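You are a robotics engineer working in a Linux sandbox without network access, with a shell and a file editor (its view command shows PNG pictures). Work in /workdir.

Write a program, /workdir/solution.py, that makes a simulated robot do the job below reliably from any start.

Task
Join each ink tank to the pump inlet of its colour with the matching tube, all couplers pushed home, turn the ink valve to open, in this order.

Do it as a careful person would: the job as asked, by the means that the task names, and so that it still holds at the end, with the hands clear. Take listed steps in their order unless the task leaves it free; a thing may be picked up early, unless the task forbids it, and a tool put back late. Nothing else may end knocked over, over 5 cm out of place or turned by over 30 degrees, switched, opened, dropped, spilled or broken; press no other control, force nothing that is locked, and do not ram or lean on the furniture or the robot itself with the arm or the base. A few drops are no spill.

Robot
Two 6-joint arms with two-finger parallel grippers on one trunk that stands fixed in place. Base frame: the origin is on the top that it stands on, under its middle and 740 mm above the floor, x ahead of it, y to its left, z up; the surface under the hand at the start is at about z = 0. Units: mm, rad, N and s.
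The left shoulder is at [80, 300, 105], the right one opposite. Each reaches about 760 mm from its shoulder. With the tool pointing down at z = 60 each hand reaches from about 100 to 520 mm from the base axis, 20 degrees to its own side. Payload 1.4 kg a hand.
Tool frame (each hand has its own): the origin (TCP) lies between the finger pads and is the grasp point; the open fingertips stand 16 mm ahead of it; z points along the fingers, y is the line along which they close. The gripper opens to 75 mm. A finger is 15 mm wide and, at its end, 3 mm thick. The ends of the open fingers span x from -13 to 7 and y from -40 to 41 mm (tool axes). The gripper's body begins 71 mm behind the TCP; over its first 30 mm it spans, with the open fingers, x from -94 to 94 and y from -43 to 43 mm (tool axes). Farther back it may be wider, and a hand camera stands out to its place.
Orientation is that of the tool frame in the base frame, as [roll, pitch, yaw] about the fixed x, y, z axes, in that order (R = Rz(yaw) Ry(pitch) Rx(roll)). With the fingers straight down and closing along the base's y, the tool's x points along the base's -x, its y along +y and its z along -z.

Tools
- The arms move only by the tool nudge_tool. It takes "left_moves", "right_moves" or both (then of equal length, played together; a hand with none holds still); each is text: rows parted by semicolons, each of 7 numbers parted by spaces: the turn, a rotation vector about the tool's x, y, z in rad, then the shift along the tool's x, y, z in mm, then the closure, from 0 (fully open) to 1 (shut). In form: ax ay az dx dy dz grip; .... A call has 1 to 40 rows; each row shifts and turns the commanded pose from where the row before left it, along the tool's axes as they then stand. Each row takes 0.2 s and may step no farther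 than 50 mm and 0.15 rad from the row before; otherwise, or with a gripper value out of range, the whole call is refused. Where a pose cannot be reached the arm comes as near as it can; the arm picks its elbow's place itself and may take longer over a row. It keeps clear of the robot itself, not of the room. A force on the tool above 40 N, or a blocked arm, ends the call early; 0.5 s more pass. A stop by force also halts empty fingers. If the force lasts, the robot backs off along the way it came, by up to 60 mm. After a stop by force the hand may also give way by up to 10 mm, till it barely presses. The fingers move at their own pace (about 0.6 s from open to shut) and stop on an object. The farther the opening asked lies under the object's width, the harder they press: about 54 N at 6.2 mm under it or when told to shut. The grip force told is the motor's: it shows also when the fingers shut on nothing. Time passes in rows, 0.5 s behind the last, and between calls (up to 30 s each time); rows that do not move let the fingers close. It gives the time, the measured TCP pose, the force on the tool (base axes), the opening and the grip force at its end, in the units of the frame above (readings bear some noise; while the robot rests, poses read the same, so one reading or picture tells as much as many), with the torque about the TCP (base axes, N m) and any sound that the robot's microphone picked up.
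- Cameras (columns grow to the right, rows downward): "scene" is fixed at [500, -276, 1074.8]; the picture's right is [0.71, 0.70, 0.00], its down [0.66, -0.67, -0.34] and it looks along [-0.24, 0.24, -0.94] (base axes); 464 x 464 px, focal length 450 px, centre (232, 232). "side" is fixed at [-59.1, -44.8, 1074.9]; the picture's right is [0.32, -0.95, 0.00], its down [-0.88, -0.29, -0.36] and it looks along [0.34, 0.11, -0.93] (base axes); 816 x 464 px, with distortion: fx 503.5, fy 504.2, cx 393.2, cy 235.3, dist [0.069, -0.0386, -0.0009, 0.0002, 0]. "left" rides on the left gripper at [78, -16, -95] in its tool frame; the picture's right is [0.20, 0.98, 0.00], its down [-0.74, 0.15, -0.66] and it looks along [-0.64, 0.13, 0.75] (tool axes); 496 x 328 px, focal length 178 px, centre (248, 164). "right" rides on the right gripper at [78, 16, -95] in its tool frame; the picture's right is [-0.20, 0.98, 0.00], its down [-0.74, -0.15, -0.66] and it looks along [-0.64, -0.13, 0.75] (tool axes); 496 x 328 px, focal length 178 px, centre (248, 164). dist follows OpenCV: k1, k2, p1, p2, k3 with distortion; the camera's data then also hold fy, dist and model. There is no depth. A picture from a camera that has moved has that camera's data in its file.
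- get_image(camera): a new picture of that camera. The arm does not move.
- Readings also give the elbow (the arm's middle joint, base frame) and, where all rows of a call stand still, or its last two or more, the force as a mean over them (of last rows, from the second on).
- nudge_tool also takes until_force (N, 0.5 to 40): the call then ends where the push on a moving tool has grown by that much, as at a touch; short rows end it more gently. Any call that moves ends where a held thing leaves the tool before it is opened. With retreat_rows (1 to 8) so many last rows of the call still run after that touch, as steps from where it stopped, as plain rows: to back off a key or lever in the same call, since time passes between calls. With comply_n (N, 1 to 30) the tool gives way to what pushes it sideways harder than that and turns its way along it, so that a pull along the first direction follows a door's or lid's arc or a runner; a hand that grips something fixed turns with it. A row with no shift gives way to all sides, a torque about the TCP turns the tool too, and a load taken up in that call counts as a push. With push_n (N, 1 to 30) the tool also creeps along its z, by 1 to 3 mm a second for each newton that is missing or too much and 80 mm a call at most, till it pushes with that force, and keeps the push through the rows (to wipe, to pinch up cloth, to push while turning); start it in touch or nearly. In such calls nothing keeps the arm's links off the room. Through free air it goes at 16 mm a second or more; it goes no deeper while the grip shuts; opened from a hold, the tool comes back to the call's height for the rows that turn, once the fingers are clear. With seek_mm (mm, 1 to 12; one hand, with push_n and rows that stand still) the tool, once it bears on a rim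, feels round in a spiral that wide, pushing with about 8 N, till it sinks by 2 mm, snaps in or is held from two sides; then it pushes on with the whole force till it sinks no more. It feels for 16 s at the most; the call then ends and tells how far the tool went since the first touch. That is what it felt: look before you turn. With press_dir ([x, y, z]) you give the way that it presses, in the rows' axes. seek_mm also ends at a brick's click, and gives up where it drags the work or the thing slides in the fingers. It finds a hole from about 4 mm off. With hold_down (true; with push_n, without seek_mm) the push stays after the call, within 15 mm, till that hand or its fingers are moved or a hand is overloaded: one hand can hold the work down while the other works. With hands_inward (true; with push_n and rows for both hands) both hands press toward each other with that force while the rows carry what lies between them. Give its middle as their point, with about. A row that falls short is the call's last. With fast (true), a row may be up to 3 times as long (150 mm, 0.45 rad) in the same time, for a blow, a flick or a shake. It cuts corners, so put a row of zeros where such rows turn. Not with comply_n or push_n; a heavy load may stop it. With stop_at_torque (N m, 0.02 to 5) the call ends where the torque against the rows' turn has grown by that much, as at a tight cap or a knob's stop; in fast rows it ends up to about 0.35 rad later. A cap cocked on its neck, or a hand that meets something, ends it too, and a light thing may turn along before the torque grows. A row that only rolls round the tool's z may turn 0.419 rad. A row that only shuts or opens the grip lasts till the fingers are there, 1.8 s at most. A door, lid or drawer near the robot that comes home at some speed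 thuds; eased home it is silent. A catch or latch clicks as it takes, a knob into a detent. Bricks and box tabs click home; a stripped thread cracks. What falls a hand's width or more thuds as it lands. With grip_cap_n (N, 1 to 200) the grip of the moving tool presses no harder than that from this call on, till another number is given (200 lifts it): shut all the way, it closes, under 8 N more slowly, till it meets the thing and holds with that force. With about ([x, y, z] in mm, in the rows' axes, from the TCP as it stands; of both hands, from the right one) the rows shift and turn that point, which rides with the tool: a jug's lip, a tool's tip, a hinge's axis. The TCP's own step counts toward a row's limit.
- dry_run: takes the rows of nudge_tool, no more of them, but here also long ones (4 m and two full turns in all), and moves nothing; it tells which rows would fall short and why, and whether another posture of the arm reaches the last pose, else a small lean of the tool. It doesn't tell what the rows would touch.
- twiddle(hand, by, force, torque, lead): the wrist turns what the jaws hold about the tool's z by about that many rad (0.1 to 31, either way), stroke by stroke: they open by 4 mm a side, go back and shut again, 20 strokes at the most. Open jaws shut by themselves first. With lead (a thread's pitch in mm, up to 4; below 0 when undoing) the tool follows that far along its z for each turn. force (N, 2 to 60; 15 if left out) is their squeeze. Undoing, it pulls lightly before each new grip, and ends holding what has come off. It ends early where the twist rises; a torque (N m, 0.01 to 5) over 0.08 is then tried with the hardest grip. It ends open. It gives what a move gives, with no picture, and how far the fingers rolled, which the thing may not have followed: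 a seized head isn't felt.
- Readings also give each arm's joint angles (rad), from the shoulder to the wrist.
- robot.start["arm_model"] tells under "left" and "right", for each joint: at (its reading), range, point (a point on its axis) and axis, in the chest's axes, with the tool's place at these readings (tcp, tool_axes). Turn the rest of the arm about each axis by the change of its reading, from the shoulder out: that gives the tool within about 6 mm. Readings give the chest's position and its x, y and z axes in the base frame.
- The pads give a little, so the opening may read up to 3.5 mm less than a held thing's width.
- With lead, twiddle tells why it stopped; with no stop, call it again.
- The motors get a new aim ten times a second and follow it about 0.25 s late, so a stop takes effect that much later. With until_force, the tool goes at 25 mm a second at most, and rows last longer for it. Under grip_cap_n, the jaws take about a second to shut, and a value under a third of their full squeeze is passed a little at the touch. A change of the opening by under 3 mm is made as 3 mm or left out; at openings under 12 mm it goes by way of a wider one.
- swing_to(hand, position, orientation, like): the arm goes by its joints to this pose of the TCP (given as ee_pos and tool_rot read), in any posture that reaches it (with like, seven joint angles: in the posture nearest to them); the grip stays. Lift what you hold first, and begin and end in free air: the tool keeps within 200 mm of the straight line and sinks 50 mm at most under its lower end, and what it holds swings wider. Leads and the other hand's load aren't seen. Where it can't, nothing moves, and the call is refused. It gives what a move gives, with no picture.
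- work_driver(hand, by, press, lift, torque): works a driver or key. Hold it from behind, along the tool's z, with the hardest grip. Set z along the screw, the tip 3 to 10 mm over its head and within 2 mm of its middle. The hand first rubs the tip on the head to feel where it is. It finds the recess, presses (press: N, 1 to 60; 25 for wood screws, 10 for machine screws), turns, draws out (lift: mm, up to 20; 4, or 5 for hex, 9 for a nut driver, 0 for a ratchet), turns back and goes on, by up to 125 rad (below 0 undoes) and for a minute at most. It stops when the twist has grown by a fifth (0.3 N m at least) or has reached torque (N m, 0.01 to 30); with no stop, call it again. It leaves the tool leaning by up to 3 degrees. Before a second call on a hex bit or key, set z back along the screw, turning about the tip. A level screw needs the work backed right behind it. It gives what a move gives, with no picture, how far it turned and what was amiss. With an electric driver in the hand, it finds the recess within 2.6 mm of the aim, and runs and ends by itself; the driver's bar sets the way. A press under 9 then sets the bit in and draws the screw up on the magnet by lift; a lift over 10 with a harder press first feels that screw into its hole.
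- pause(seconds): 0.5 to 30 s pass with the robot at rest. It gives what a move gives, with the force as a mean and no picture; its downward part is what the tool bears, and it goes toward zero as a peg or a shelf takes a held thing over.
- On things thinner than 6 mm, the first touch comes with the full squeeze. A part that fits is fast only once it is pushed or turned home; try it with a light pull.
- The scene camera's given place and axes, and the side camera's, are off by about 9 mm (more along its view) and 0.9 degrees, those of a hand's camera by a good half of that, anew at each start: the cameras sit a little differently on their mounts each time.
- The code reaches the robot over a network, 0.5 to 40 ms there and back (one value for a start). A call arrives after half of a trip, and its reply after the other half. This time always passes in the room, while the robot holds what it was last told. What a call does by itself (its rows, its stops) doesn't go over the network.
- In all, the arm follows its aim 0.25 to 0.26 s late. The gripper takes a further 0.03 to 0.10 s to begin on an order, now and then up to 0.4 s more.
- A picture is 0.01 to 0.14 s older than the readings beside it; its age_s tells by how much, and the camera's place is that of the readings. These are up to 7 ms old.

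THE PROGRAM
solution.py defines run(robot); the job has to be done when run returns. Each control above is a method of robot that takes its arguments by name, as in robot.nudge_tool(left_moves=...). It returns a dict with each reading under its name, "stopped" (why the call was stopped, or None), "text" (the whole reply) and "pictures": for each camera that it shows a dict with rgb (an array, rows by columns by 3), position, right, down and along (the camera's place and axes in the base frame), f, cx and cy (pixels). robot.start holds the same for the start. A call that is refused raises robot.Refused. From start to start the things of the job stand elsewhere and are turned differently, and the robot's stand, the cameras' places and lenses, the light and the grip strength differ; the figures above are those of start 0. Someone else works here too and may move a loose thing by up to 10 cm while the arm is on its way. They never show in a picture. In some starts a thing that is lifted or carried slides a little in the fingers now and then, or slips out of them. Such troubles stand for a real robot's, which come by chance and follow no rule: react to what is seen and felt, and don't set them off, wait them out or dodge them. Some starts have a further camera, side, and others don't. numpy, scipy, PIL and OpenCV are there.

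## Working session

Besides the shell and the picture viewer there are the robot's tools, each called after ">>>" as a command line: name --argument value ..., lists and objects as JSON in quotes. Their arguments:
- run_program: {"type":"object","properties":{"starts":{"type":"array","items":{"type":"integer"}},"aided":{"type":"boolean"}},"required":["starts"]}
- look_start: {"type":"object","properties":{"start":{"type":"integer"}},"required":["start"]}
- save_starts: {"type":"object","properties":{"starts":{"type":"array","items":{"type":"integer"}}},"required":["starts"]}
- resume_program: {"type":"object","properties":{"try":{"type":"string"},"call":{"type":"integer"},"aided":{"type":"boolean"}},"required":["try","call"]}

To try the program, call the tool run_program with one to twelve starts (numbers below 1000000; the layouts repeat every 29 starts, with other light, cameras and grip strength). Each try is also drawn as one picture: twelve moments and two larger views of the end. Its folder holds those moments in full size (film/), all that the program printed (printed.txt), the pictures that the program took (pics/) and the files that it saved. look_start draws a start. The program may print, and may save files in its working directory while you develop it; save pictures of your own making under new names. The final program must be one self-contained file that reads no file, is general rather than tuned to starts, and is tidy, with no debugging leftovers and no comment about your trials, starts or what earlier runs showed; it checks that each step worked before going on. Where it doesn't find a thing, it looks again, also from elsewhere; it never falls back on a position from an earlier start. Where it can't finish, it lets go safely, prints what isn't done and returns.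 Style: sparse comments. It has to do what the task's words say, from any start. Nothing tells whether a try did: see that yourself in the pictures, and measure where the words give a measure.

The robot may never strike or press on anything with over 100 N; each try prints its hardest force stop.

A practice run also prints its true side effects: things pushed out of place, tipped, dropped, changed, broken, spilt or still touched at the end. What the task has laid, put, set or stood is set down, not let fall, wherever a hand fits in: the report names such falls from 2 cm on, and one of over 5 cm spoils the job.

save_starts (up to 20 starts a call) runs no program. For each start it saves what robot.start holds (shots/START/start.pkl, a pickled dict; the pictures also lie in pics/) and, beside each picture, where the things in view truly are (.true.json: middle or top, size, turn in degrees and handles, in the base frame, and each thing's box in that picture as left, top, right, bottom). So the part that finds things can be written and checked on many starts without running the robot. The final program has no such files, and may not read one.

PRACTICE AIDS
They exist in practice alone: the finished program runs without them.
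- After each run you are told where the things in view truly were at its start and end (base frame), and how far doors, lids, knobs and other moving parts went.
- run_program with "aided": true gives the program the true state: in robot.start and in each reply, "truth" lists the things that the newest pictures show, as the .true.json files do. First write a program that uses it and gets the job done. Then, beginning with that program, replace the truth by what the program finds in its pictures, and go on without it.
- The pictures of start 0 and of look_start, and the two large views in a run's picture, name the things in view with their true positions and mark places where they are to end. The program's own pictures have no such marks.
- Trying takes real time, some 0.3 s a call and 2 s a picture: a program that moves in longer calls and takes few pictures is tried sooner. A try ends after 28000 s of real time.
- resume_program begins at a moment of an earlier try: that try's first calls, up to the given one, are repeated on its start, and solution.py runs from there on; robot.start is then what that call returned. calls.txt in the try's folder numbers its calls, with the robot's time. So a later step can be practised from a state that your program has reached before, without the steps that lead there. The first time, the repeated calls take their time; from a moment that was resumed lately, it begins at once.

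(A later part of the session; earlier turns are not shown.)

>>> run_program --starts '[29,31,34,36,38,41,43,45,48,50,52,55]' --aided true

```text
start 29: the program crashed; ended at 27 s after 27 calls; force stops 0; side effects: none; picture: runs/017_start29/film.png
truly, at the start (base frame, mm): magenta ink tube middle [266.0, 296.0, 3.0]; magenta coupler middle [370.0, 314.0, 8.0], turned -98.0 degrees; magenta coupler middle [361.0, 251.0, 8.0], turned -98.0 degrees; cyan ink tube middle [180.0, 56.0, 4.0]; cyan coupler middle [267.0, 115.0, 7.0], turned -72.0 degrees; cyan coupler middle [284.0, 57.0, 8.0], turned -75.0 degrees; white ink tube middle [283.0, 65.0, 3.0]; white coupler middle [386.0, 94.0, 8.0], turned -91.0 degrees; white coupler middle [382.0, 30.0, 8.0], turned -91.0 degrees; black ink tube middle [226.0, -20.0, 3.0]; black coupler middle [330.0, -27.0, 8.0], turned -113.0 degrees; black coupler middle [310.0, -88.0, 8.0], turned -112.0 degrees; yellow ink tube middle [249.0, -174.0, 3.0]; yellow coupler middle [355.0, -185.0, 8.0], turned -113.0 degrees; yellow coupler middle [329.0, -244.0, 8.0], turned -113.0 degrees; green ink tube middle [297.0, -389.0, 3.0]
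truly, at the end (base frame, mm): magenta ink tube middle [266.0, 296.0, 3.0]; magenta coupler middle [370.0, 314.0, 8.0], turned -98.0 degrees; magenta coupler middle [361.0, 251.0, 8.0], turned -98.0 degrees; cyan ink tube middle [180.0, 56.0, 4.0]; cyan coupler middle [267.0, 115.0, 7.0], turned -72.0 degrees; cyan coupler middle [284.0, 57.0, 8.0], turned -75.0 degrees; white ink tube middle [283.0, 65.0, 3.0]; white coupler middle [386.0, 94.0, 8.0], turned -91.0 degrees; white coupler middle [382.0, 30.0, 8.0], turned -91.0 degrees; black ink tube middle [226.0, -20.0, 3.0]; black coupler middle [330.0, -27.0, 8.0], turned -113.0 degrees; black coupler middle [310.0, -88.0, 8.0], turned -112.0 degrees; yellow ink tube middle [249.0, -174.0, 3.0]; yellow coupler middle [355.0, -185.0, 8.0], turned -113.0 degrees; yellow coupler middle [329.0, -244.0, 8.0], turned -113.0 degrees; green ink tube middle [297.0, -389.0, 3.0]
Traceback (most recent call last):
  File "solution.py", line 834, in run
    try: run2(robot)
         ~~~~^^^^^^^
  File "solution.py", line 843, in run2
    a.move(tool_pose((-100,a.side*30,170),0,.5),tool_pose((10,a.side*30,190),0,.45)); keep(a,a.look(),'valve')
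    ~~~~~~^^^^^^^^^^^^^^^^^^^^^^^^^^^^^^^^^^^^^^^^^^^^^^^^^^^^^^^^^^^^^^^^^^^^^^^^^^
  File "solution.py", line 746, in move
    raise Trouble(f"the {self.name} arm cannot reach that pose")
<run_path>.Trouble: the left arm cannot reach that pose

start 31: the program crashed; ended at 28 s after 27 calls; force stops 0; side effects: none; picture: runs/017_start31/film.png
truly, at the start (base frame, mm): magenta ink tube middle [184.0, 181.0, 4.0]; magenta coupler middle [273.0, 240.0, 7.0], turned -74.0 degrees; magenta coupler middle [291.0, 171.0, 8.0], turned -79.0 degrees; cyan ink tube middle [277.0, 154.0, 4.0]; cyan coupler middle [374.0, 203.0, 8.0], turned -81.0 degrees; cyan coupler middle [377.0, 141.0, 8.0], turned -78.0 degrees; white ink tube middle [273.0, 81.0, 4.0]; white coupler middle [375.0, 89.0, 8.0], turned -105.0 degrees; white coupler middle [367.0, 27.0, 7.0], turned -103.0 degrees; black ink tube middle [261.0, -83.0, 3.0]; black coupler middle [348.0, -22.0, 8.0], turned -72.0 degrees; black coupler middle [367.0, -83.0, 8.0], turned -72.0 degrees; yellow ink tube middle [288.0, -206.0, 3.0]; yellow coupler middle [392.0, -182.0, 8.0], turned -95.0 degrees; yellow coupler middle [386.0, -246.0, 8.0], turned -95.0 degrees; green ink tube middle [177.0, -252.0, 3.0]
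truly, at the end (base frame, mm): magenta ink tube middle [184.0, 181.0, 4.0]; magenta coupler middle [273.0, 240.0, 7.0], turned -74.0 degrees; magenta coupler middle [291.0, 171.0, 8.0], turned -79.0 degrees; cyan ink tube middle [277.0, 154.0, 4.0]; cyan coupler middle [374.0, 203.0, 8.0], turned -81.0 degrees; cyan coupler middle [377.0, 141.0, 8.0], turned -78.0 degrees; white ink tube middle [273.0, 81.0, 4.0]; white coupler middle [375.0, 89.0, 8.0], turned -105.0 degrees; white coupler middle [367.0, 27.0, 7.0], turned -103.0 degrees; black ink tube middle [261.0, -83.0, 3.0]; black coupler middle [348.0, -22.0, 8.0], turned -72.0 degrees; black coupler middle [367.0, -83.0, 8.0], turned -72.0 degrees; yellow ink tube middle [288.0, -206.0, 3.0]; yellow coupler middle [392.0, -182.0, 8.0], turned -95.0 degrees; yellow coupler middle [386.0, -246.0, 8.0], turned -95.0 degrees; green ink tube middle [177.0, -252.0, 3.0]
Traceback (most recent call last):
  File "solution.py", line 834, in run
    try: run2(robot)
         ~~~~^^^^^^^
  File "solution.py", line 843, in run2
    a.move(tool_pose((-100,a.side*30,170),0,.5),tool_pose((10,a.side*30,190),0,.45)); keep(a,a.look(),'valve')
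    ~~~~~~^^^^^^^^^^^^^^^^^^^^^^^^^^^^^^^^^^^^^^^^^^^^^^^^^^^^^^^^^^^^^^^^^^^^^^^^^^
  File "solution.py", line 746, in move
    raise Trouble(f"the {self.name} arm cannot reach that pose")
<run_path>.Trouble: the left arm cannot reach that pose

start 34: the program crashed; ended at 27 s after 27 calls; force stops 0; side effects: none; picture: runs/017_start34/film.png
truly, at the start (base frame, mm): magenta ink tube middle [205.0, 254.0, 4.0]; magenta coupler middle [311.0, 250.0, 8.0], turned -110.0 degrees; magenta coupler middle [290.0, 190.0, 8.0], turned -111.0 degrees; cyan ink tube middle [280.0, 190.0, 3.0]; cyan coupler middle [384.0, 203.0, 8.0], turned -101.0 degrees; cyan coupler middle [372.0, 140.0, 8.0], turned -101.0 degrees; white ink tube middle [210.0, 57.0, 3.0]; white coupler middle [316.0, 64.0, 8.0], turned -104.0 degrees; white coupler middle [300.0, 2.0, 8.0], turned -104.0 degrees; black ink tube middle [241.0, -115.0, 3.0]; black coupler middle [333.0, -62.0, 8.0], turned -77.0 degrees; black coupler middle [347.0, -124.0, 8.0], turned -77.0 degrees; yellow ink tube middle [261.0, -219.0, 3.0]; yellow coupler middle [356.0, -172.0, 8.0], turned -81.0 degrees; yellow coupler middle [366.0, -235.0, 8.0], turned -81.0 degrees; green ink tube middle [252.0, -322.0, 3.0]
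truly, at the end (base frame, mm): magenta ink tube middle [205.0, 254.0, 4.0]; magenta coupler middle [311.0, 250.0, 8.0], turned -110.0 degrees; magenta coupler middle [290.0, 190.0, 8.0], turned -111.0 degrees; cyan ink tube middle [280.0, 190.0, 3.0]; cyan coupler middle [384.0, 203.0, 8.0], turned -101.0 degrees; cyan coupler middle [372.0, 140.0, 8.0], turned -101.0 degrees; white ink tube middle [210.0, 57.0, 3.0]; white coupler middle [316.0, 64.0, 8.0], turned -104.0 degrees; white coupler middle [300.0, 2.0, 8.0], turned -104.0 degrees; black ink tube middle [241.0, -115.0, 3.0]; black coupler middle [333.0, -62.0, 8.0], turned -77.0 degrees; black coupler middle [347.0, -124.0, 8.0], turned -77.0 degrees; yellow ink tube middle [261.0, -219.0, 3.0]; yellow coupler middle [356.0, -172.0, 8.0], turned -81.0 degrees; yellow coupler middle [366.0, -235.0, 8.0], turned -81.0 degrees; green ink tube middle [252.0, -322.0, 3.0]
Traceback (most recent call last):
  File "solution.py", line 834, in run
    try: run2(robot)
         ~~~~^^^^^^^
  File "solution.py", line 843, in run2
    a.move(tool_pose((-100,a.side*30,170),0,.5),tool_pose((10,a.side*30,190),0,.45)); keep(a,a.look(),'valve')
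    ~~~~~~^^^^^^^^^^^^^^^^^^^^^^^^^^^^^^^^^^^^^^^^^^^^^^^^^^^^^^^^^^^^^^^^^^^^^^^^^^
  File "solution.py", line 746, in move
    raise Trouble(f"the {self.name} arm cannot reach that pose")
<run_path>.Trouble: the left arm cannot reach that pose

start 36: the program crashed; ended at 27 s after 27 calls; force stops 0; side effects: none; picture: runs/017_start36/film.png
truly, at the start (base frame, mm): magenta ink tube middle [288.0, 303.0, 3.0]; magenta coupler middle [386.0, 342.0, 8.0], turned -86.0 degrees; magenta coupler middle [391.0, 278.0, 8.0], turned -86.0 degrees; cyan ink tube middle [169.0, 47.0, 3.0]; cyan coupler middle [272.0, 73.0, 8.0], turned -94.0 degrees; cyan coupler middle [268.0, 9.0, 8.0], turned -94.0 degrees; white ink tube middle [293.0, 17.0, 3.0]; white coupler middle [399.0, 20.0, 8.0], turned -106.0 degrees; white coupler middle [381.0, -41.0, 8.0], turned -106.0 degrees; black ink tube middle [235.0, -154.0, 3.0]; black coupler middle [332.0, -100.0, 8.0], turned -76.0 degrees; black coupler middle [337.0, -181.0, 8.0], turned -87.0 degrees; yellow ink tube middle [277.0, -246.0, 3.0]; yellow coupler middle [386.0, -238.0, 8.0], turned -99.0 degrees; yellow coupler middle [366.0, -294.0, 8.0], turned -101.0 degrees; green ink tube middle [200.0, -406.0, 3.0]
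truly, at the end (base frame, mm): magenta ink tube middle [288.0, 303.0, 3.0]; magenta coupler middle [386.0, 342.0, 8.0], turned -86.0 degrees; magenta coupler middle [391.0, 278.0, 8.0], turned -86.0 degrees; cyan ink tube middle [169.0, 47.0, 3.0]; cyan coupler middle [272.0, 73.0, 8.0], turned -94.0 degrees; cyan coupler middle [268.0, 9.0, 8.0], turned -94.0 degrees; white ink tube middle [293.0, 17.0, 3.0]; white coupler middle [399.0, 20.0, 8.0], turned -106.0 degrees; white coupler middle [381.0, -41.0, 8.0], turned -106.0 degrees; black ink tube middle [235.0, -154.0, 3.0]; black coupler middle [332.0, -100.0, 8.0], turned -76.0 degrees; black coupler middle [337.0, -181.0, 8.0], turned -87.0 degrees; yellow ink tube middle [277.0, -246.0, 3.0]; yellow coupler middle [386.0, -238.0, 8.0], turned -99.0 degrees; yellow coupler middle [366.0, -294.0, 8.0], turned -101.0 degrees; green ink tube middle [200.0, -406.0, 3.0]
Traceback (most recent call last):
  File "solution.py", line 834, in run
    try: run2(robot)
         ~~~~^^^^^^^
  File "solution.py", line 843, in run2
    a.move(tool_pose((-100,a.side*30,170),0,.5),tool_pose((10,a.side*30,190),0,.45)); keep(a,a.look(),'valve')
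    ~~~~~~^^^^^^^^^^^^^^^^^^^^^^^^^^^^^^^^^^^^^^^^^^^^^^^^^^^^^^^^^^^^^^^^^^^^^^^^^^
  File "solution.py", line 746, in move
    raise Trouble(f"the {self.name} arm cannot reach that pose")
<run_path>.Trouble: the left arm cannot reach that pose

start 38: the program crashed; ended at 27 s after 27 calls; force stops 0; side effects: none; picture: runs/017_start38/film.png
truly, at the start (base frame, mm): magenta ink tube middle [178.0, 243.0, 3.0]; magenta coupler middle [243.0, 326.0, 8.0], turned -56.0 degrees; magenta coupler middle [279.0, 273.0, 8.0], turned -56.0 degrees; cyan ink tube middle [274.0, 179.0, 3.0]; cyan coupler middle [372.0, 219.0, 8.0], turned -85.0 degrees; cyan coupler middle [377.0, 155.0, 8.0], turned -85.0 degrees; white ink tube middle [256.0, 65.0, 3.0]; white coupler middle [360.0, 83.0, 8.0], turned -98.0 degrees; white coupler middle [351.0, 19.0, 8.0], turned -98.0 degrees; black ink tube middle [266.0, -100.0, 3.0]; black coupler middle [367.0, -69.0, 8.0], turned -90.0 degrees; black coupler middle [367.0, -133.0, 8.0], turned -90.0 degrees; yellow ink tube middle [260.0, -176.0, 3.0]; yellow coupler middle [366.0, -171.0, 8.0], turned -105.0 degrees; yellow coupler middle [350.0, -233.0, 8.0], turned -105.0 degrees; green ink tube middle [243.0, -283.0, 3.0]
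truly, at the end (base frame, mm): magenta ink tube middle [178.0, 243.0, 3.0]; magenta coupler middle [243.0, 326.0, 8.0], turned -56.0 degrees; magenta coupler middle [279.0, 273.0, 8.0], turned -56.0 degrees; cyan ink tube middle [274.0, 179.0, 3.0]; cyan coupler middle [372.0, 219.0, 8.0], turned -85.0 degrees; cyan coupler middle [377.0, 155.0, 8.0], turned -85.0 degrees; white ink tube middle [256.0, 65.0, 3.0]; white coupler middle [360.0, 83.0, 8.0], turned -98.0 degrees; white coupler middle [351.0, 19.0, 8.0], turned -98.0 degrees; black ink tube middle [266.0, -100.0, 3.0]; black coupler middle [367.0, -69.0, 8.0], turned -90.0 degrees; black coupler middle [367.0, -133.0, 8.0], turned -90.0 degrees; yellow ink tube middle [260.0, -176.0, 3.0]; yellow coupler middle [366.0, -171.0, 8.0], turned -105.0 degrees; yellow coupler middle [350.0, -233.0, 8.0], turned -105.0 degrees; green ink tube middle [243.0, -283.0, 3.0]
Traceback (most recent call last):
  File "solution.py", line 834, in run
    try: run2(robot)
         ~~~~^^^^^^^
  File "solution.py", line 843, in run2
    a.move(tool_pose((-100,a.side*30,170),0,.5),tool_pose((10,a.side*30,190),0,.45)); keep(a,a.look(),'valve')
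    ~~~~~~^^^^^^^^^^^^^^^^^^^^^^^^^^^^^^^^^^^^^^^^^^^^^^^^^^^^^^^^^^^^^^^^^^^^^^^^^^
  File "solution.py", line 746, in move
    raise Trouble(f"the {self.name} arm cannot reach that pose")
<run_path>.Trouble: the left arm cannot reach that pose

start 41: the program crashed; ended at 27 s after 27 calls; force stops 0; side effects: none; picture: runs/017_start41/film.png
truly, at the start (base frame, mm): magenta ink tube middle [175.0, 329.0, 3.0]; magenta coupler middle [276.0, 298.0, 8.0], turned -125.0 degrees; magenta coupler middle [240.0, 246.0, 8.0], turned -125.0 degrees; cyan ink tube middle [265.0, 162.0, 3.0]; cyan coupler middle [350.0, 224.0, 8.0], turned -71.0 degrees; cyan coupler middle [371.0, 164.0, 8.0], turned -71.0 degrees; white ink tube middle [204.0, 45.0, 3.0]; white coupler middle [308.0, 65.0, 8.0], turned -97.0 degrees; white coupler middle [300.0, 1.0, 8.0], turned -97.0 degrees; black ink tube middle [262.0, -113.0, 3.0]; black coupler middle [350.0, -64.0, 8.0], turned -71.0 degrees; black coupler middle [370.0, -125.0, 8.0], turned -71.0 degrees; yellow ink tube middle [194.0, -188.0, 3.0]; yellow coupler middle [290.0, -145.0, 8.0], turned -84.0 degrees; yellow coupler middle [297.0, -208.0, 8.0], turned -84.0 degrees; green ink tube middle [293.0, -395.0, 3.0]
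truly, at the end (base frame, mm): magenta ink tube middle [175.0, 329.0, 3.0]; magenta coupler middle [276.0, 298.0, 8.0], turned -125.0 degrees; magenta coupler middle [240.0, 246.0, 8.0], turned -125.0 degrees; cyan ink tube middle [265.0, 162.0, 3.0]; cyan coupler middle [350.0, 224.0, 8.0], turned -71.0 degrees; cyan coupler middle [371.0, 164.0, 8.0], turned -71.0 degrees; white ink tube middle [204.0, 45.0, 3.0]; white coupler middle [308.0, 65.0, 8.0], turned -97.0 degrees; white coupler middle [300.0, 1.0, 8.0], turned -97.0 degrees; black ink tube middle [262.0, -113.0, 3.0]; black coupler middle [350.0, -64.0, 8.0], turned -71.0 degrees; black coupler middle [370.0, -125.0, 8.0], turned -71.0 degrees; yellow ink tube middle [194.0, -188.0, 3.0]; yellow coupler middle [290.0, -145.0, 8.0], turned -84.0 degrees; yellow coupler middle [297.0, -208.0, 8.0], turned -84.0 degrees; green ink tube middle [293.0, -395.0, 3.0]
Traceback (most recent call last):
  File "solution.py", line 834, in run
    try: run2(robot)
         ~~~~^^^^^^^
  File "solution.py", line 843, in run2
    a.move(tool_pose((-100,a.side*30,170),0,.5),tool_pose((10,a.side*30,190),0,.45)); keep(a,a.look(),'valve')
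    ~~~~~~^^^^^^^^^^^^^^^^^^^^^^^^^^^^^^^^^^^^^^^^^^^^^^^^^^^^^^^^^^^^^^^^^^^^^^^^^^
  File "solution.py", line 746, in move
    raise Trouble(f"the {self.name} arm cannot reach that pose")
<run_path>.Trouble: the left arm cannot reach that pose

start 43: the program crashed; ended at 27 s after 27 calls; force stops 0; side effects: none; picture: runs/017_start43/film.png
truly, at the start (base frame, mm): magenta ink tube middle [224.0, 298.0, 3.0]; magenta coupler middle [324.0, 333.0, 8.0], turned -89.0 degrees; magenta coupler middle [325.0, 269.0, 8.0], turned -89.0 degrees; cyan ink tube middle [189.0, 177.0, 3.0]; cyan coupler middle [294.0, 190.0, 8.0], turned -100.0 degrees; cyan coupler middle [283.0, 127.0, 8.0], turned -100.0 degrees; white ink tube middle [281.0, 137.0, 3.0]; white coupler middle [381.0, 102.0, 8.0], turned -127.0 degrees; white coupler middle [343.0, 51.0, 8.0], turned -127.0 degrees; black ink tube middle [234.0, -12.0, 4.0]; black coupler middle [340.0, -5.0, 8.0], turned -104.0 degrees; black coupler middle [324.0, -69.0, 8.0], turned -104.0 degrees; yellow ink tube middle [307.0, -83.0, 3.0]; yellow coupler middle [411.0, -104.0, 8.0], turned -119.0 degrees; yellow coupler middle [379.0, -160.0, 8.0], turned -119.0 degrees; green ink tube middle [241.0, -337.0, 3.0]
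truly, at the end (base frame, mm): magenta ink tube middle [224.0, 298.0, 3.0]; magenta coupler middle [324.0, 333.0, 8.0], turned -89.0 degrees; magenta coupler middle [325.0, 269.0, 8.0], turned -89.0 degrees; cyan ink tube middle [189.0, 177.0, 3.0]; cyan coupler middle [294.0, 190.0, 8.0], turned -100.0 degrees; cyan coupler middle [283.0, 127.0, 8.0], turned -100.0 degrees; white ink tube middle [281.0, 137.0, 3.0]; white coupler middle [381.0, 102.0, 8.0], turned -127.0 degrees; white coupler middle [343.0, 51.0, 8.0], turned -127.0 degrees; black ink tube middle [234.0, -12.0, 4.0]; black coupler middle [340.0, -5.0, 8.0], turned -104.0 degrees; black coupler middle [324.0, -69.0, 8.0], turned -104.0 degrees; yellow ink tube middle [307.0, -83.0, 3.0]; yellow coupler middle [411.0, -104.0, 8.0], turned -119.0 degrees; yellow coupler middle [379.0, -160.0, 8.0], turned -119.0 degrees; green ink tube middle [241.0, -337.0, 3.0]
Traceback (most recent call last):
  File "solution.py", line 834, in run
    try: run2(robot)
         ~~~~^^^^^^^
  File "solution.py", line 843, in run2
    a.move(tool_pose((-100,a.side*30,170),0,.5),tool_pose((10,a.side*30,190),0,.45)); keep(a,a.look(),'valve')
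    ~~~~~~^^^^^^^^^^^^^^^^^^^^^^^^^^^^^^^^^^^^^^^^^^^^^^^^^^^^^^^^^^^^^^^^^^^^^^^^^^
  File "solution.py", line 746, in move
    raise Trouble(f"the {self.name} arm cannot reach that pose")
<run_path>.Trouble: the left arm cannot reach that pose

start 45: the program crashed; ended at 27 s after 27 calls; force stops 0; side effects: none; picture: runs/017_start45/film.png
truly, at the start (base frame, mm): magenta ink tube middle [142.0, 104.0, 3.0]; magenta coupler middle [239.0, 146.0, 8.0], turned -84.0 degrees; magenta coupler middle [246.0, 83.0, 8.0], turned -84.0 degrees; cyan ink tube middle [161.0, -50.0, 3.0]; cyan coupler middle [245.0, 14.0, 8.0], turned -70.0 degrees; cyan coupler middle [267.0, -46.0, 8.0], turned -70.0 degrees; white ink tube middle [294.0, -17.0, 5.0]; white coupler middle [402.0, 13.0, 8.0], turned -115.0 degrees; white coupler middle [374.0, -45.0, 7.0], turned -115.0 degrees; black ink tube middle [225.0, -155.0, 3.0]; black coupler middle [331.0, -149.0, 8.0], turned -104.0 degrees; black coupler middle [315.0, -211.0, 8.0], turned -104.0 degrees; yellow ink tube middle [264.0, -287.0, 3.0]; yellow coupler middle [369.0, -270.0, 8.0], turned -98.0 degrees; yellow coupler middle [359.0, -333.0, 8.0], turned -98.0 degrees; green ink tube middle [273.0, -420.0, 3.0]
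truly, at the end (base frame, mm): magenta ink tube middle [142.0, 104.0, 3.0]; magenta coupler middle [239.0, 146.0, 8.0], turned -84.0 degrees; magenta coupler middle [246.0, 83.0, 8.0], turned -84.0 degrees; cyan ink tube middle [161.0, -50.0, 3.0]; cyan coupler middle [245.0, 14.0, 8.0], turned -70.0 degrees; cyan coupler middle [267.0, -46.0, 8.0], turned -70.0 degrees; white ink tube middle [294.0, -17.0, 5.0]; white coupler middle [402.0, 13.0, 8.0], turned -115.0 degrees; white coupler middle [374.0, -45.0, 7.0], turned -115.0 degrees; black ink tube middle [225.0, -155.0, 3.0]; black coupler middle [331.0, -149.0, 8.0], turned -104.0 degrees; black coupler middle [315.0, -211.0, 8.0], turned -104.0 degrees; yellow ink tube middle [264.0, -287.0, 3.0]; yellow coupler middle [369.0, -270.0, 8.0], turned -98.0 degrees; yellow coupler middle [359.0, -333.0, 8.0], turned -98.0 degrees; green ink tube middle [273.0, -420.0, 3.0]
Traceback (most recent call last):
  File "solution.py", line 834, in run
    try: run2(robot)
         ~~~~^^^^^^^
  File "solution.py", line 843, in run2
    a.move(tool_pose((-100,a.side*30,170),0,.5),tool_pose((10,a.side*30,190),0,.45)); keep(a,a.look(),'valve')
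    ~~~~~~^^^^^^^^^^^^^^^^^^^^^^^^^^^^^^^^^^^^^^^^^^^^^^^^^^^^^^^^^^^^^^^^^^^^^^^^^^
  File "solution.py", line 746, in move
    raise Trouble(f"the {self.name} arm cannot reach that pose")
<run_path>.Trouble: the left arm cannot reach that pose

start 48: the program crashed; ended at 27 s after 27 calls; force stops 0; side effects: none; picture: runs/017_start48/film.png
truly, at the start (base frame, mm): magenta ink tube middle [257.0, 356.0, 3.0]; magenta coupler middle [359.0, 386.0, 8.0], turned -92.0 degrees; magenta coupler middle [357.0, 322.0, 8.0], turned -92.0 degrees; cyan ink tube middle [279.0, 184.0, 3.0]; cyan coupler middle [384.0, 199.0, 8.0], turned -99.0 degrees; cyan coupler middle [374.0, 136.0, 8.0], turned -99.0 degrees; white ink tube middle [239.0, 37.0, 3.0]; white coupler middle [337.0, 76.0, 8.0], turned -86.0 degrees; white coupler middle [342.0, 12.0, 8.0], turned -86.0 degrees; black ink tube middle [243.0, -91.0, 3.0]; black coupler middle [331.0, -32.0, 8.0], turned -74.0 degrees; black coupler middle [349.0, -93.0, 8.0], turned -74.0 degrees; yellow ink tube middle [234.0, -215.0, 3.0]; yellow coupler middle [329.0, -167.0, 8.0], turned -81.0 degrees; yellow coupler middle [339.0, -230.0, 8.0], turned -81.0 degrees; green ink tube middle [228.0, -327.0, 3.0]
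truly, at the end (base frame, mm): magenta ink tube middle [257.0, 356.0, 3.0]; magenta coupler middle [359.0, 386.0, 8.0], turned -92.0 degrees; magenta coupler middle [357.0, 322.0, 8.0], turned -92.0 degrees; cyan ink tube middle [279.0, 184.0, 3.0]; cyan coupler middle [384.0, 199.0, 8.0], turned -99.0 degrees; cyan coupler middle [374.0, 136.0, 8.0], turned -99.0 degrees; white ink tube middle [239.0, 37.0, 3.0]; white coupler middle [337.0, 76.0, 8.0], turned -86.0 degrees; white coupler middle [342.0, 12.0, 8.0], turned -86.0 degrees; black ink tube middle [243.0, -91.0, 3.0]; black coupler middle [331.0, -32.0, 8.0], turned -74.0 degrees; black coupler middle [349.0, -93.0, 8.0], turned -74.0 degrees; yellow ink tube middle [234.0, -215.0, 3.0]; yellow coupler middle [329.0, -167.0, 8.0], turned -81.0 degrees; yellow coupler middle [339.0, -230.0, 8.0], turned -81.0 degrees; green ink tube middle [228.0, -327.0, 3.0]
Traceback (most recent call last):
  File "solution.py", line 834, in run
    try: run2(robot)
         ~~~~^^^^^^^
  File "solution.py", line 843, in run2
    a.move(tool_pose((-100,a.side*30,170),0,.5),tool_pose((10,a.side*30,190),0,.45)); keep(a,a.look(),'valve')
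    ~~~~~~^^^^^^^^^^^^^^^^^^^^^^^^^^^^^^^^^^^^^^^^^^^^^^^^^^^^^^^^^^^^^^^^^^^^^^^^^^
  File "solution.py", line 746, in move
    raise Trouble(f"the {self.name} arm cannot reach that pose")
<run_path>.Trouble: the left arm cannot reach that pose

start 50: the program crashed; ended at 27 s after 27 calls; force stops 0; side effects: none; picture: runs/017_start50/film.png
truly, at the start (base frame, mm): magenta ink tube middle [279.0, 261.0, 3.0]; magenta coupler middle [341.0, 347.0, 8.0], turned -54.0 degrees; magenta coupler middle [379.0, 295.0, 8.0], turned -54.0 degrees; cyan ink tube middle [211.0, 163.0, 3.0]; cyan coupler middle [306.0, 209.0, 8.0], turned -82.0 degrees; cyan coupler middle [315.0, 145.0, 8.0], turned -82.0 degrees; white ink tube middle [223.0, 69.0, 3.0]; white coupler middle [328.0, 62.0, 8.0], turned -111.0 degrees; white coupler middle [305.0, 3.0, 8.0], turned -111.0 degrees; black ink tube middle [214.0, -73.0, 3.0]; black coupler middle [317.0, -50.0, 8.0], turned -95.0 degrees; black coupler middle [312.0, -113.0, 8.0], turned -95.0 degrees; yellow ink tube middle [278.0, -187.0, 3.0]; yellow coupler middle [377.0, -149.0, 8.0], turned -87.0 degrees; yellow coupler middle [380.0, -213.0, 8.0], turned -87.0 degrees; green ink tube middle [253.0, -369.0, 3.0]
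truly, at the end (base frame, mm): magenta ink tube middle [279.0, 261.0, 3.0]; magenta coupler middle [341.0, 347.0, 8.0], turned -54.0 degrees; magenta coupler middle [379.0, 295.0, 8.0], turned -54.0 degrees; cyan ink tube middle [211.0, 163.0, 3.0]; cyan coupler middle [306.0, 209.0, 8.0], turned -82.0 degrees; cyan coupler middle [315.0, 145.0, 8.0], turned -82.0 degrees; white ink tube middle [223.0, 69.0, 3.0]; white coupler middle [328.0, 62.0, 8.0], turned -111.0 degrees; white coupler middle [305.0, 3.0, 8.0], turned -111.0 degrees; black ink tube middle [214.0, -73.0, 3.0]; black coupler middle [317.0, -50.0, 8.0], turned -95.0 degrees; black coupler middle [312.0, -113.0, 8.0], turned -95.0 degrees; yellow ink tube middle [278.0, -187.0, 3.0]; yellow coupler middle [377.0, -149.0, 8.0], turned -87.0 degrees; yellow coupler middle [380.0, -213.0, 8.0], turned -87.0 degrees; green ink tube middle [253.0, -369.0, 3.0]
Traceback (most recent call last):
  File "solution.py", line 834, in run
    try: run2(robot)
         ~~~~^^^^^^^
  File "solution.py", line 843, in run2
    a.move(tool_pose((-100,a.side*30,170),0,.5),tool_pose((10,a.side*30,190),0,.45)); keep(a,a.look(),'valve')
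    ~~~~~~^^^^^^^^^^^^^^^^^^^^^^^^^^^^^^^^^^^^^^^^^^^^^^^^^^^^^^^^^^^^^^^^^^^^^^^^^^
  File "solution.py", line 746, in move
    raise Trouble(f"the {self.name} arm cannot reach that pose")
<run_path>.Trouble: the left arm cannot reach that pose

start 52: the program crashed; ended at 27 s after 27 calls; force stops 0; side effects: none; picture: runs/017_start52/film.png
truly, at the start (base frame, mm): magenta ink tube middle [260.0, 275.0, 3.0]; magenta coupler middle [338.0, 347.0, 8.0], turned -65.0 degrees; magenta coupler middle [365.0, 289.0, 8.0], turned -65.0 degrees; cyan ink tube middle [183.0, 106.0, 3.0]; cyan coupler middle [262.0, 177.0, 8.0], turned -66.0 degrees; cyan coupler middle [288.0, 119.0, 8.0], turned -66.0 degrees; white ink tube middle [285.0, 32.0, 3.0]; white coupler middle [363.0, 104.0, 8.0], turned -65.0 degrees; white coupler middle [390.0, 46.0, 8.0], turned -65.0 degrees; black ink tube middle [265.0, -99.0, 3.0]; black coupler middle [335.0, -20.0, 8.0], turned -59.0 degrees; black coupler middle [368.0, -75.0, 8.0], turned -59.0 degrees; yellow ink tube middle [204.0, -145.0, 5.0]; yellow coupler middle [309.0, -131.0, 7.0], turned -99.0 degrees; yellow coupler middle [298.0, -193.0, 7.0], turned -100.0 degrees; green ink tube middle [258.0, -273.0, 3.0]
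truly, at the end (base frame, mm): magenta ink tube middle [260.0, 275.0, 3.0]; magenta coupler middle [338.0, 347.0, 8.0], turned -65.0 degrees; magenta coupler middle [365.0, 289.0, 8.0], turned -65.0 degrees; cyan ink tube middle [183.0, 106.0, 3.0]; cyan coupler middle [262.0, 177.0, 8.0], turned -66.0 degrees; cyan coupler middle [288.0, 119.0, 8.0], turned -66.0 degrees; white ink tube middle [285.0, 32.0, 3.0]; white coupler middle [363.0, 104.0, 8.0], turned -65.0 degrees; white coupler middle [390.0, 46.0, 8.0], turned -65.0 degrees; black ink tube middle [265.0, -99.0, 3.0]; black coupler middle [335.0, -20.0, 8.0], turned -59.0 degrees; black coupler middle [368.0, -75.0, 8.0], turned -59.0 degrees; yellow ink tube middle [204.0, -145.0, 5.0]; yellow coupler middle [309.0, -131.0, 7.0], turned -99.0 degrees; yellow coupler middle [298.0, -193.0, 7.0], turned -100.0 degrees; green ink tube middle [258.0, -273.0, 3.0]
Traceback (most recent call last):
  File "solution.py", line 834, in run
    try: run2(robot)
         ~~~~^^^^^^^
  File "solution.py", line 843, in run2
    a.move(tool_pose((-100,a.side*30,170),0,.5),tool_pose((10,a.side*30,190),0,.45)); keep(a,a.look(),'valve')
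    ~~~~~~^^^^^^^^^^^^^^^^^^^^^^^^^^^^^^^^^^^^^^^^^^^^^^^^^^^^^^^^^^^^^^^^^^^^^^^^^^
  File "solution.py", line 746, in move
    raise Trouble(f"the {self.name} arm cannot reach that pose")
<run_path>.Trouble: the left arm cannot reach that pose

start 55: the program ran to its end; ended at 34 s after 31 calls; force stops 0; side effects: none; picture: runs/017_start55/film.png
truly, at the start (base frame, mm): magenta ink tube middle [261.0, 301.0, 3.0]; magenta coupler middle [354.0, 351.0, 8.0], turned -80.0 degrees; magenta coupler middle [365.0, 288.0, 8.0], turned -80.0 degrees; cyan ink tube middle [259.0, 174.0, 3.0]; cyan coupler middle [364.0, 185.0, 8.0], turned -101.0 degrees; cyan coupler middle [352.0, 122.0, 8.0], turned -101.0 degrees; white ink tube middle [260.0, -3.0, 3.0]; white coupler middle [343.0, 62.0, 8.0], turned -69.0 degrees; white coupler middle [366.0, 2.0, 8.0], turned -69.0 degrees; black ink tube middle [231.0, -114.0, 3.0]; black coupler middle [314.0, -49.0, 8.0], turned -69.0 degrees; black coupler middle [337.0, -108.0, 8.0], turned -69.0 degrees; yellow ink tube middle [220.0, -253.0, 3.0]; yellow coupler middle [301.0, -185.0, 8.0], turned -68.0 degrees; yellow coupler middle [325.0, -244.0, 8.0], turned -68.0 degrees; green ink tube middle [249.0, -364.0, 3.0]
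truly, at the end (base frame, mm): magenta ink tube middle [261.0, 301.0, 3.0]; magenta coupler middle [354.0, 351.0, 8.0], turned -80.0 degrees; magenta coupler middle [365.0, 288.0, 8.0], turned -80.0 degrees; cyan ink tube middle [259.0, 174.0, 3.0]; cyan coupler middle [364.0, 185.0, 8.0], turned -101.0 degrees; cyan coupler middle [352.0, 122.0, 8.0], turned -101.0 degrees; white ink tube middle [260.0, -3.0, 3.0]; white coupler middle [343.0, 62.0, 8.0], turned -69.0 degrees; white coupler middle [366.0, 2.0, 8.0], turned -69.0 degrees; black ink tube middle [231.0, -114.0, 3.0]; black coupler middle [314.0, -49.0, 8.0], turned -69.0 degrees; black coupler middle [337.0, -108.0, 8.0], turned -69.0 degrees; yellow ink tube middle [220.0, -253.0, 3.0]; yellow coupler middle [301.0, -185.0, 8.0], turned -68.0 degrees; yellow coupler middle [325.0, -244.0, 8.0], turned -68.0 degrees; green ink tube middle [249.0, -364.0, 3.0]
```

```bash
cd /workdir; ls; wc -l src/*.py *.py; cat src/a_geom.py
```

```text
ba.pkl
ba.py
ba2.py
boot.py
boot2.py
boot3.pkl
boot3.py
cs.py
dev.py
ex1.py
ex2.py
ex3.py
ex4.py
ex5.py
exlib.py
fr.py
kin.py
mont.py
pics
runs
shots
show.py
solution.py
src
start0
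t1.py
t2.pkl
t2.py
t3.py
t4.py
t5.py
t6.py
tips.py
trk.py
v
   154 src/a_geom.py
   271 src/b_view.py
   230 src/c_coupler.py
   157 src/d_arm.py
    35 ba.py
    45 ba2.py
    36 boot.py
    38 boot2.py
    27 boot3.py
    19 cs.py
    20 dev.py
    14 ex1.py
    62 ex2.py
    62 ex3.py
    73 ex4.py
    15 ex5.py
    38 exlib.py
    10 fr.py
    32 kin.py
     8 mont.py
    23 show.py
   847 solution.py
    26 t1.py
    32 t2.py
    28 t3.py
    12 t4.py
    13 t5.py
    12 t6.py
    37 tips.py
    76 trk.py
  2452 total
"""Joins six ink tanks to the pump inlets with their tubes, then opens the ink valve.

Poses are 4x4 matrices in mm. Work is planned in the panel frame: its origin is on
the table under the middle of the pump's face, x goes into the face, y left, z up.
"""
import itertools

import cv2
import numpy as np
from scipy.optimize import least_squares, linear_sum_assignment
from scipy.spatial.transform import Rotation

COLOURS = ("black", "cyan", "magenta", "yellow", "white", "green")
SIDES = {"left": 1, "right": -1}
X, Y, Z = np.eye(3)

SOCKET_Y = np.array([300, 240, 180, 100, 60, 20, -20, -60, -100, -180, -240, -300.0])
INLETS, OUTLETS = (3, 4, 5, 6, 7, 8), (0, 1, 2, 9, 10, 11)
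SOCKET_Z, RING_R, FOOT = 44.8, 13.5, 1.2
PUMP_HALF, PUMP_TOP = 128.5, 83.2
RACK_IN, RACK_OUT, RACK_TOP = 146.0, 332.8, 67.2

# A coupler, along its axis from the middle of its body.
BODY_R, BODY_HALF, NOSE_END, TAIL_END, TAIL_R = 7.5, 14.0, 25.0, -22.0, 4.0

FULL_OPENING = 75.0
FINGERTIP = np.array([2.5, 1.65, 16.0])
FINGER_FRONT = 6.0
FINGER = np.array([[3, 0, 17], [3, 3.5, 17], [-4, 0, 16], [6, 7, -4], [4, 26, -42],
                   [2, 29, -68], [2, 0, -68], [-50, 0, -62.0]])
GRIPPER_BODY = np.array(list(itertools.product((-94, 2), (-46, 46), (-66, -101))), float)


PANEL_X = 435.0
DEAD_BAND = np.array([3.0, 6.0, 7.0, 6.5, 4.5, 4.5]) / 1000
STIFFNESS = np.array([80, 80, 80, 10, 10, 10]) * 1000.0
SURVEY = ((330, 140, 0, 0), (200, 170, -0.35, 0.7), (180, 140, 0, 0), (140, 110, 0.2, 0.73), (30, 140, 0, 0), (60, 170, 0, 0.5))
HOLD = np.array([1.5, 0, 9.0])
MODEL_SPREAD = np.array([1.2, 1.2, 1.2, 0.007, 0.007, 0.007])
# Joint offsets; the panel's x, y and yaw; shift and turn of the hand.
MODEL_PRIOR = np.array([0.02, 0.02, 0.02, 0.04, 0.04, 0.06, 60, 300, 0.1, 1, 1, 1, 0.008, 0.008, 0.008])


class Trouble(Exception):
    pass


def rot(vector):
    return Rotation.from_rotvec(vector).as_matrix()


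def rotvec(matrix):
    return Rotation.from_matrix(matrix).as_rotvec()


def unit(v):
    return v / (np.linalg.norm(v, axis=-1, keepdims=True) + 1e-12)


def wrap(angle):
    return (angle + np.pi) % (2 * np.pi) - np.pi


def pose(rotation=np.eye(3), position=(0, 0, 0)):
    t = np.eye(4)
    t[:3, :3], t[:3, 3] = rotation, position
    return t


def inv(t):
    return pose(t[:3, :3].T, -t[:3, :3].T @ t[:3, 3])


def carry(t, points):
    return np.asarray(points, float) @ t[:3, :3].T + t[:3, 3]


def nudged(t, step):
    return pose(rot(step[3:6]) @ t[:3, :3], t[:3, 3] + step[:3])


def shifted(t, shift):
    return pose(t[:3, :3], t[:3, 3] + shift)


def difference(a, b):
    return np.r_[a[:3, 3] - b[:3, 3], rotvec(a[:3, :3] @ b[:3, :3].T)]


def between(a, b, count):
    change = difference(b, a)
    return [nudged(a, change * (k + 1) / count) for k in range(count)]


def camera_pose(picture):
    axes = np.c_[picture["right"], picture["down"], picture["along"]]
    return pose(Rotation.from_matrix(axes).as_matrix(), picture["position"])


def tool_pose(position, yaw=0.0, lean=0.0):
    """Fingers down, then leant so that they point ahead along the yaw."""
    return pose(rot(Z * yaw) @ rot(-Y * lean) @ np.diag([-1.0, 1, -1]), position)


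def heading(yaw, pitch=0.0):
    return np.array([np.cos(yaw) * np.cos(pitch), np.sin(yaw) * np.cos(pitch), np.sin(pitch)])


def socket_at(index):
    return np.array([0, SOCKET_Y[index], SOCKET_Z])


def softened(residual, scale):
    return np.sign(residual) * scale * np.sqrt(np.log1p((residual / scale) ** 2))


class Chain:
    """Kinematics of one arm in the base frame."""

    def __init__(self, model, chest):
        self.used = [i for i, axis in enumerate(model["axis"]) if any(axis)]
        self.zero = np.array(model["at"])[self.used]
        self.low, self.high = np.array(model["range"])[self.used].T
        self.axes = unit(np.array(model["axis"], float)[self.used]) @ chest[:3, :3].T
        self.points = carry(chest, np.array(model["point"])[self.used])
        axes = Rotation.from_matrix(np.array(model["tool_axes"]).T).as_matrix()
        self.tool = chest @ pose(axes, model["tcp"])

    def links(self, q):
        t, axes, points = np.eye(4), [], []
        for turn, axis, point in zip(rot(self.axes * (q - self.zero)[:, None]), self.axes, self.points):
            axes.append(t[:3, :3] @ axis)
            points.append(t[:3, :3] @ point + t[:3, 3])
            t = t @ pose(turn, point - turn @ point)
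        return t @ self.tool, np.array(axes), np.array(points)

    def forward(self, q):
        return self.links(q)[0]

    def jacobian(self, q):
        t, axes, points = self.links(q)
        return np.r_[np.cross(axes, t[:3, 3] - points).T, axes.T]

    def inverse(self, target, q, margin=-0.1):
        """Joint angles near q that reach the target inside the limits, or None."""
        for _ in range(30):
            error = difference(target, self.forward(q))
            if np.abs(error * [1, 1, 1, 200, 200, 200]).max() < 0.01:
                return q if np.all((q > self.low + margin) & (q < self.high - margin)) else None
            step = np.linalg.lstsq(self.jacobian(q), error, rcond=None)[0]
            q = q + step * min(1, 0.4 / np.abs(step).max())
        return None
```

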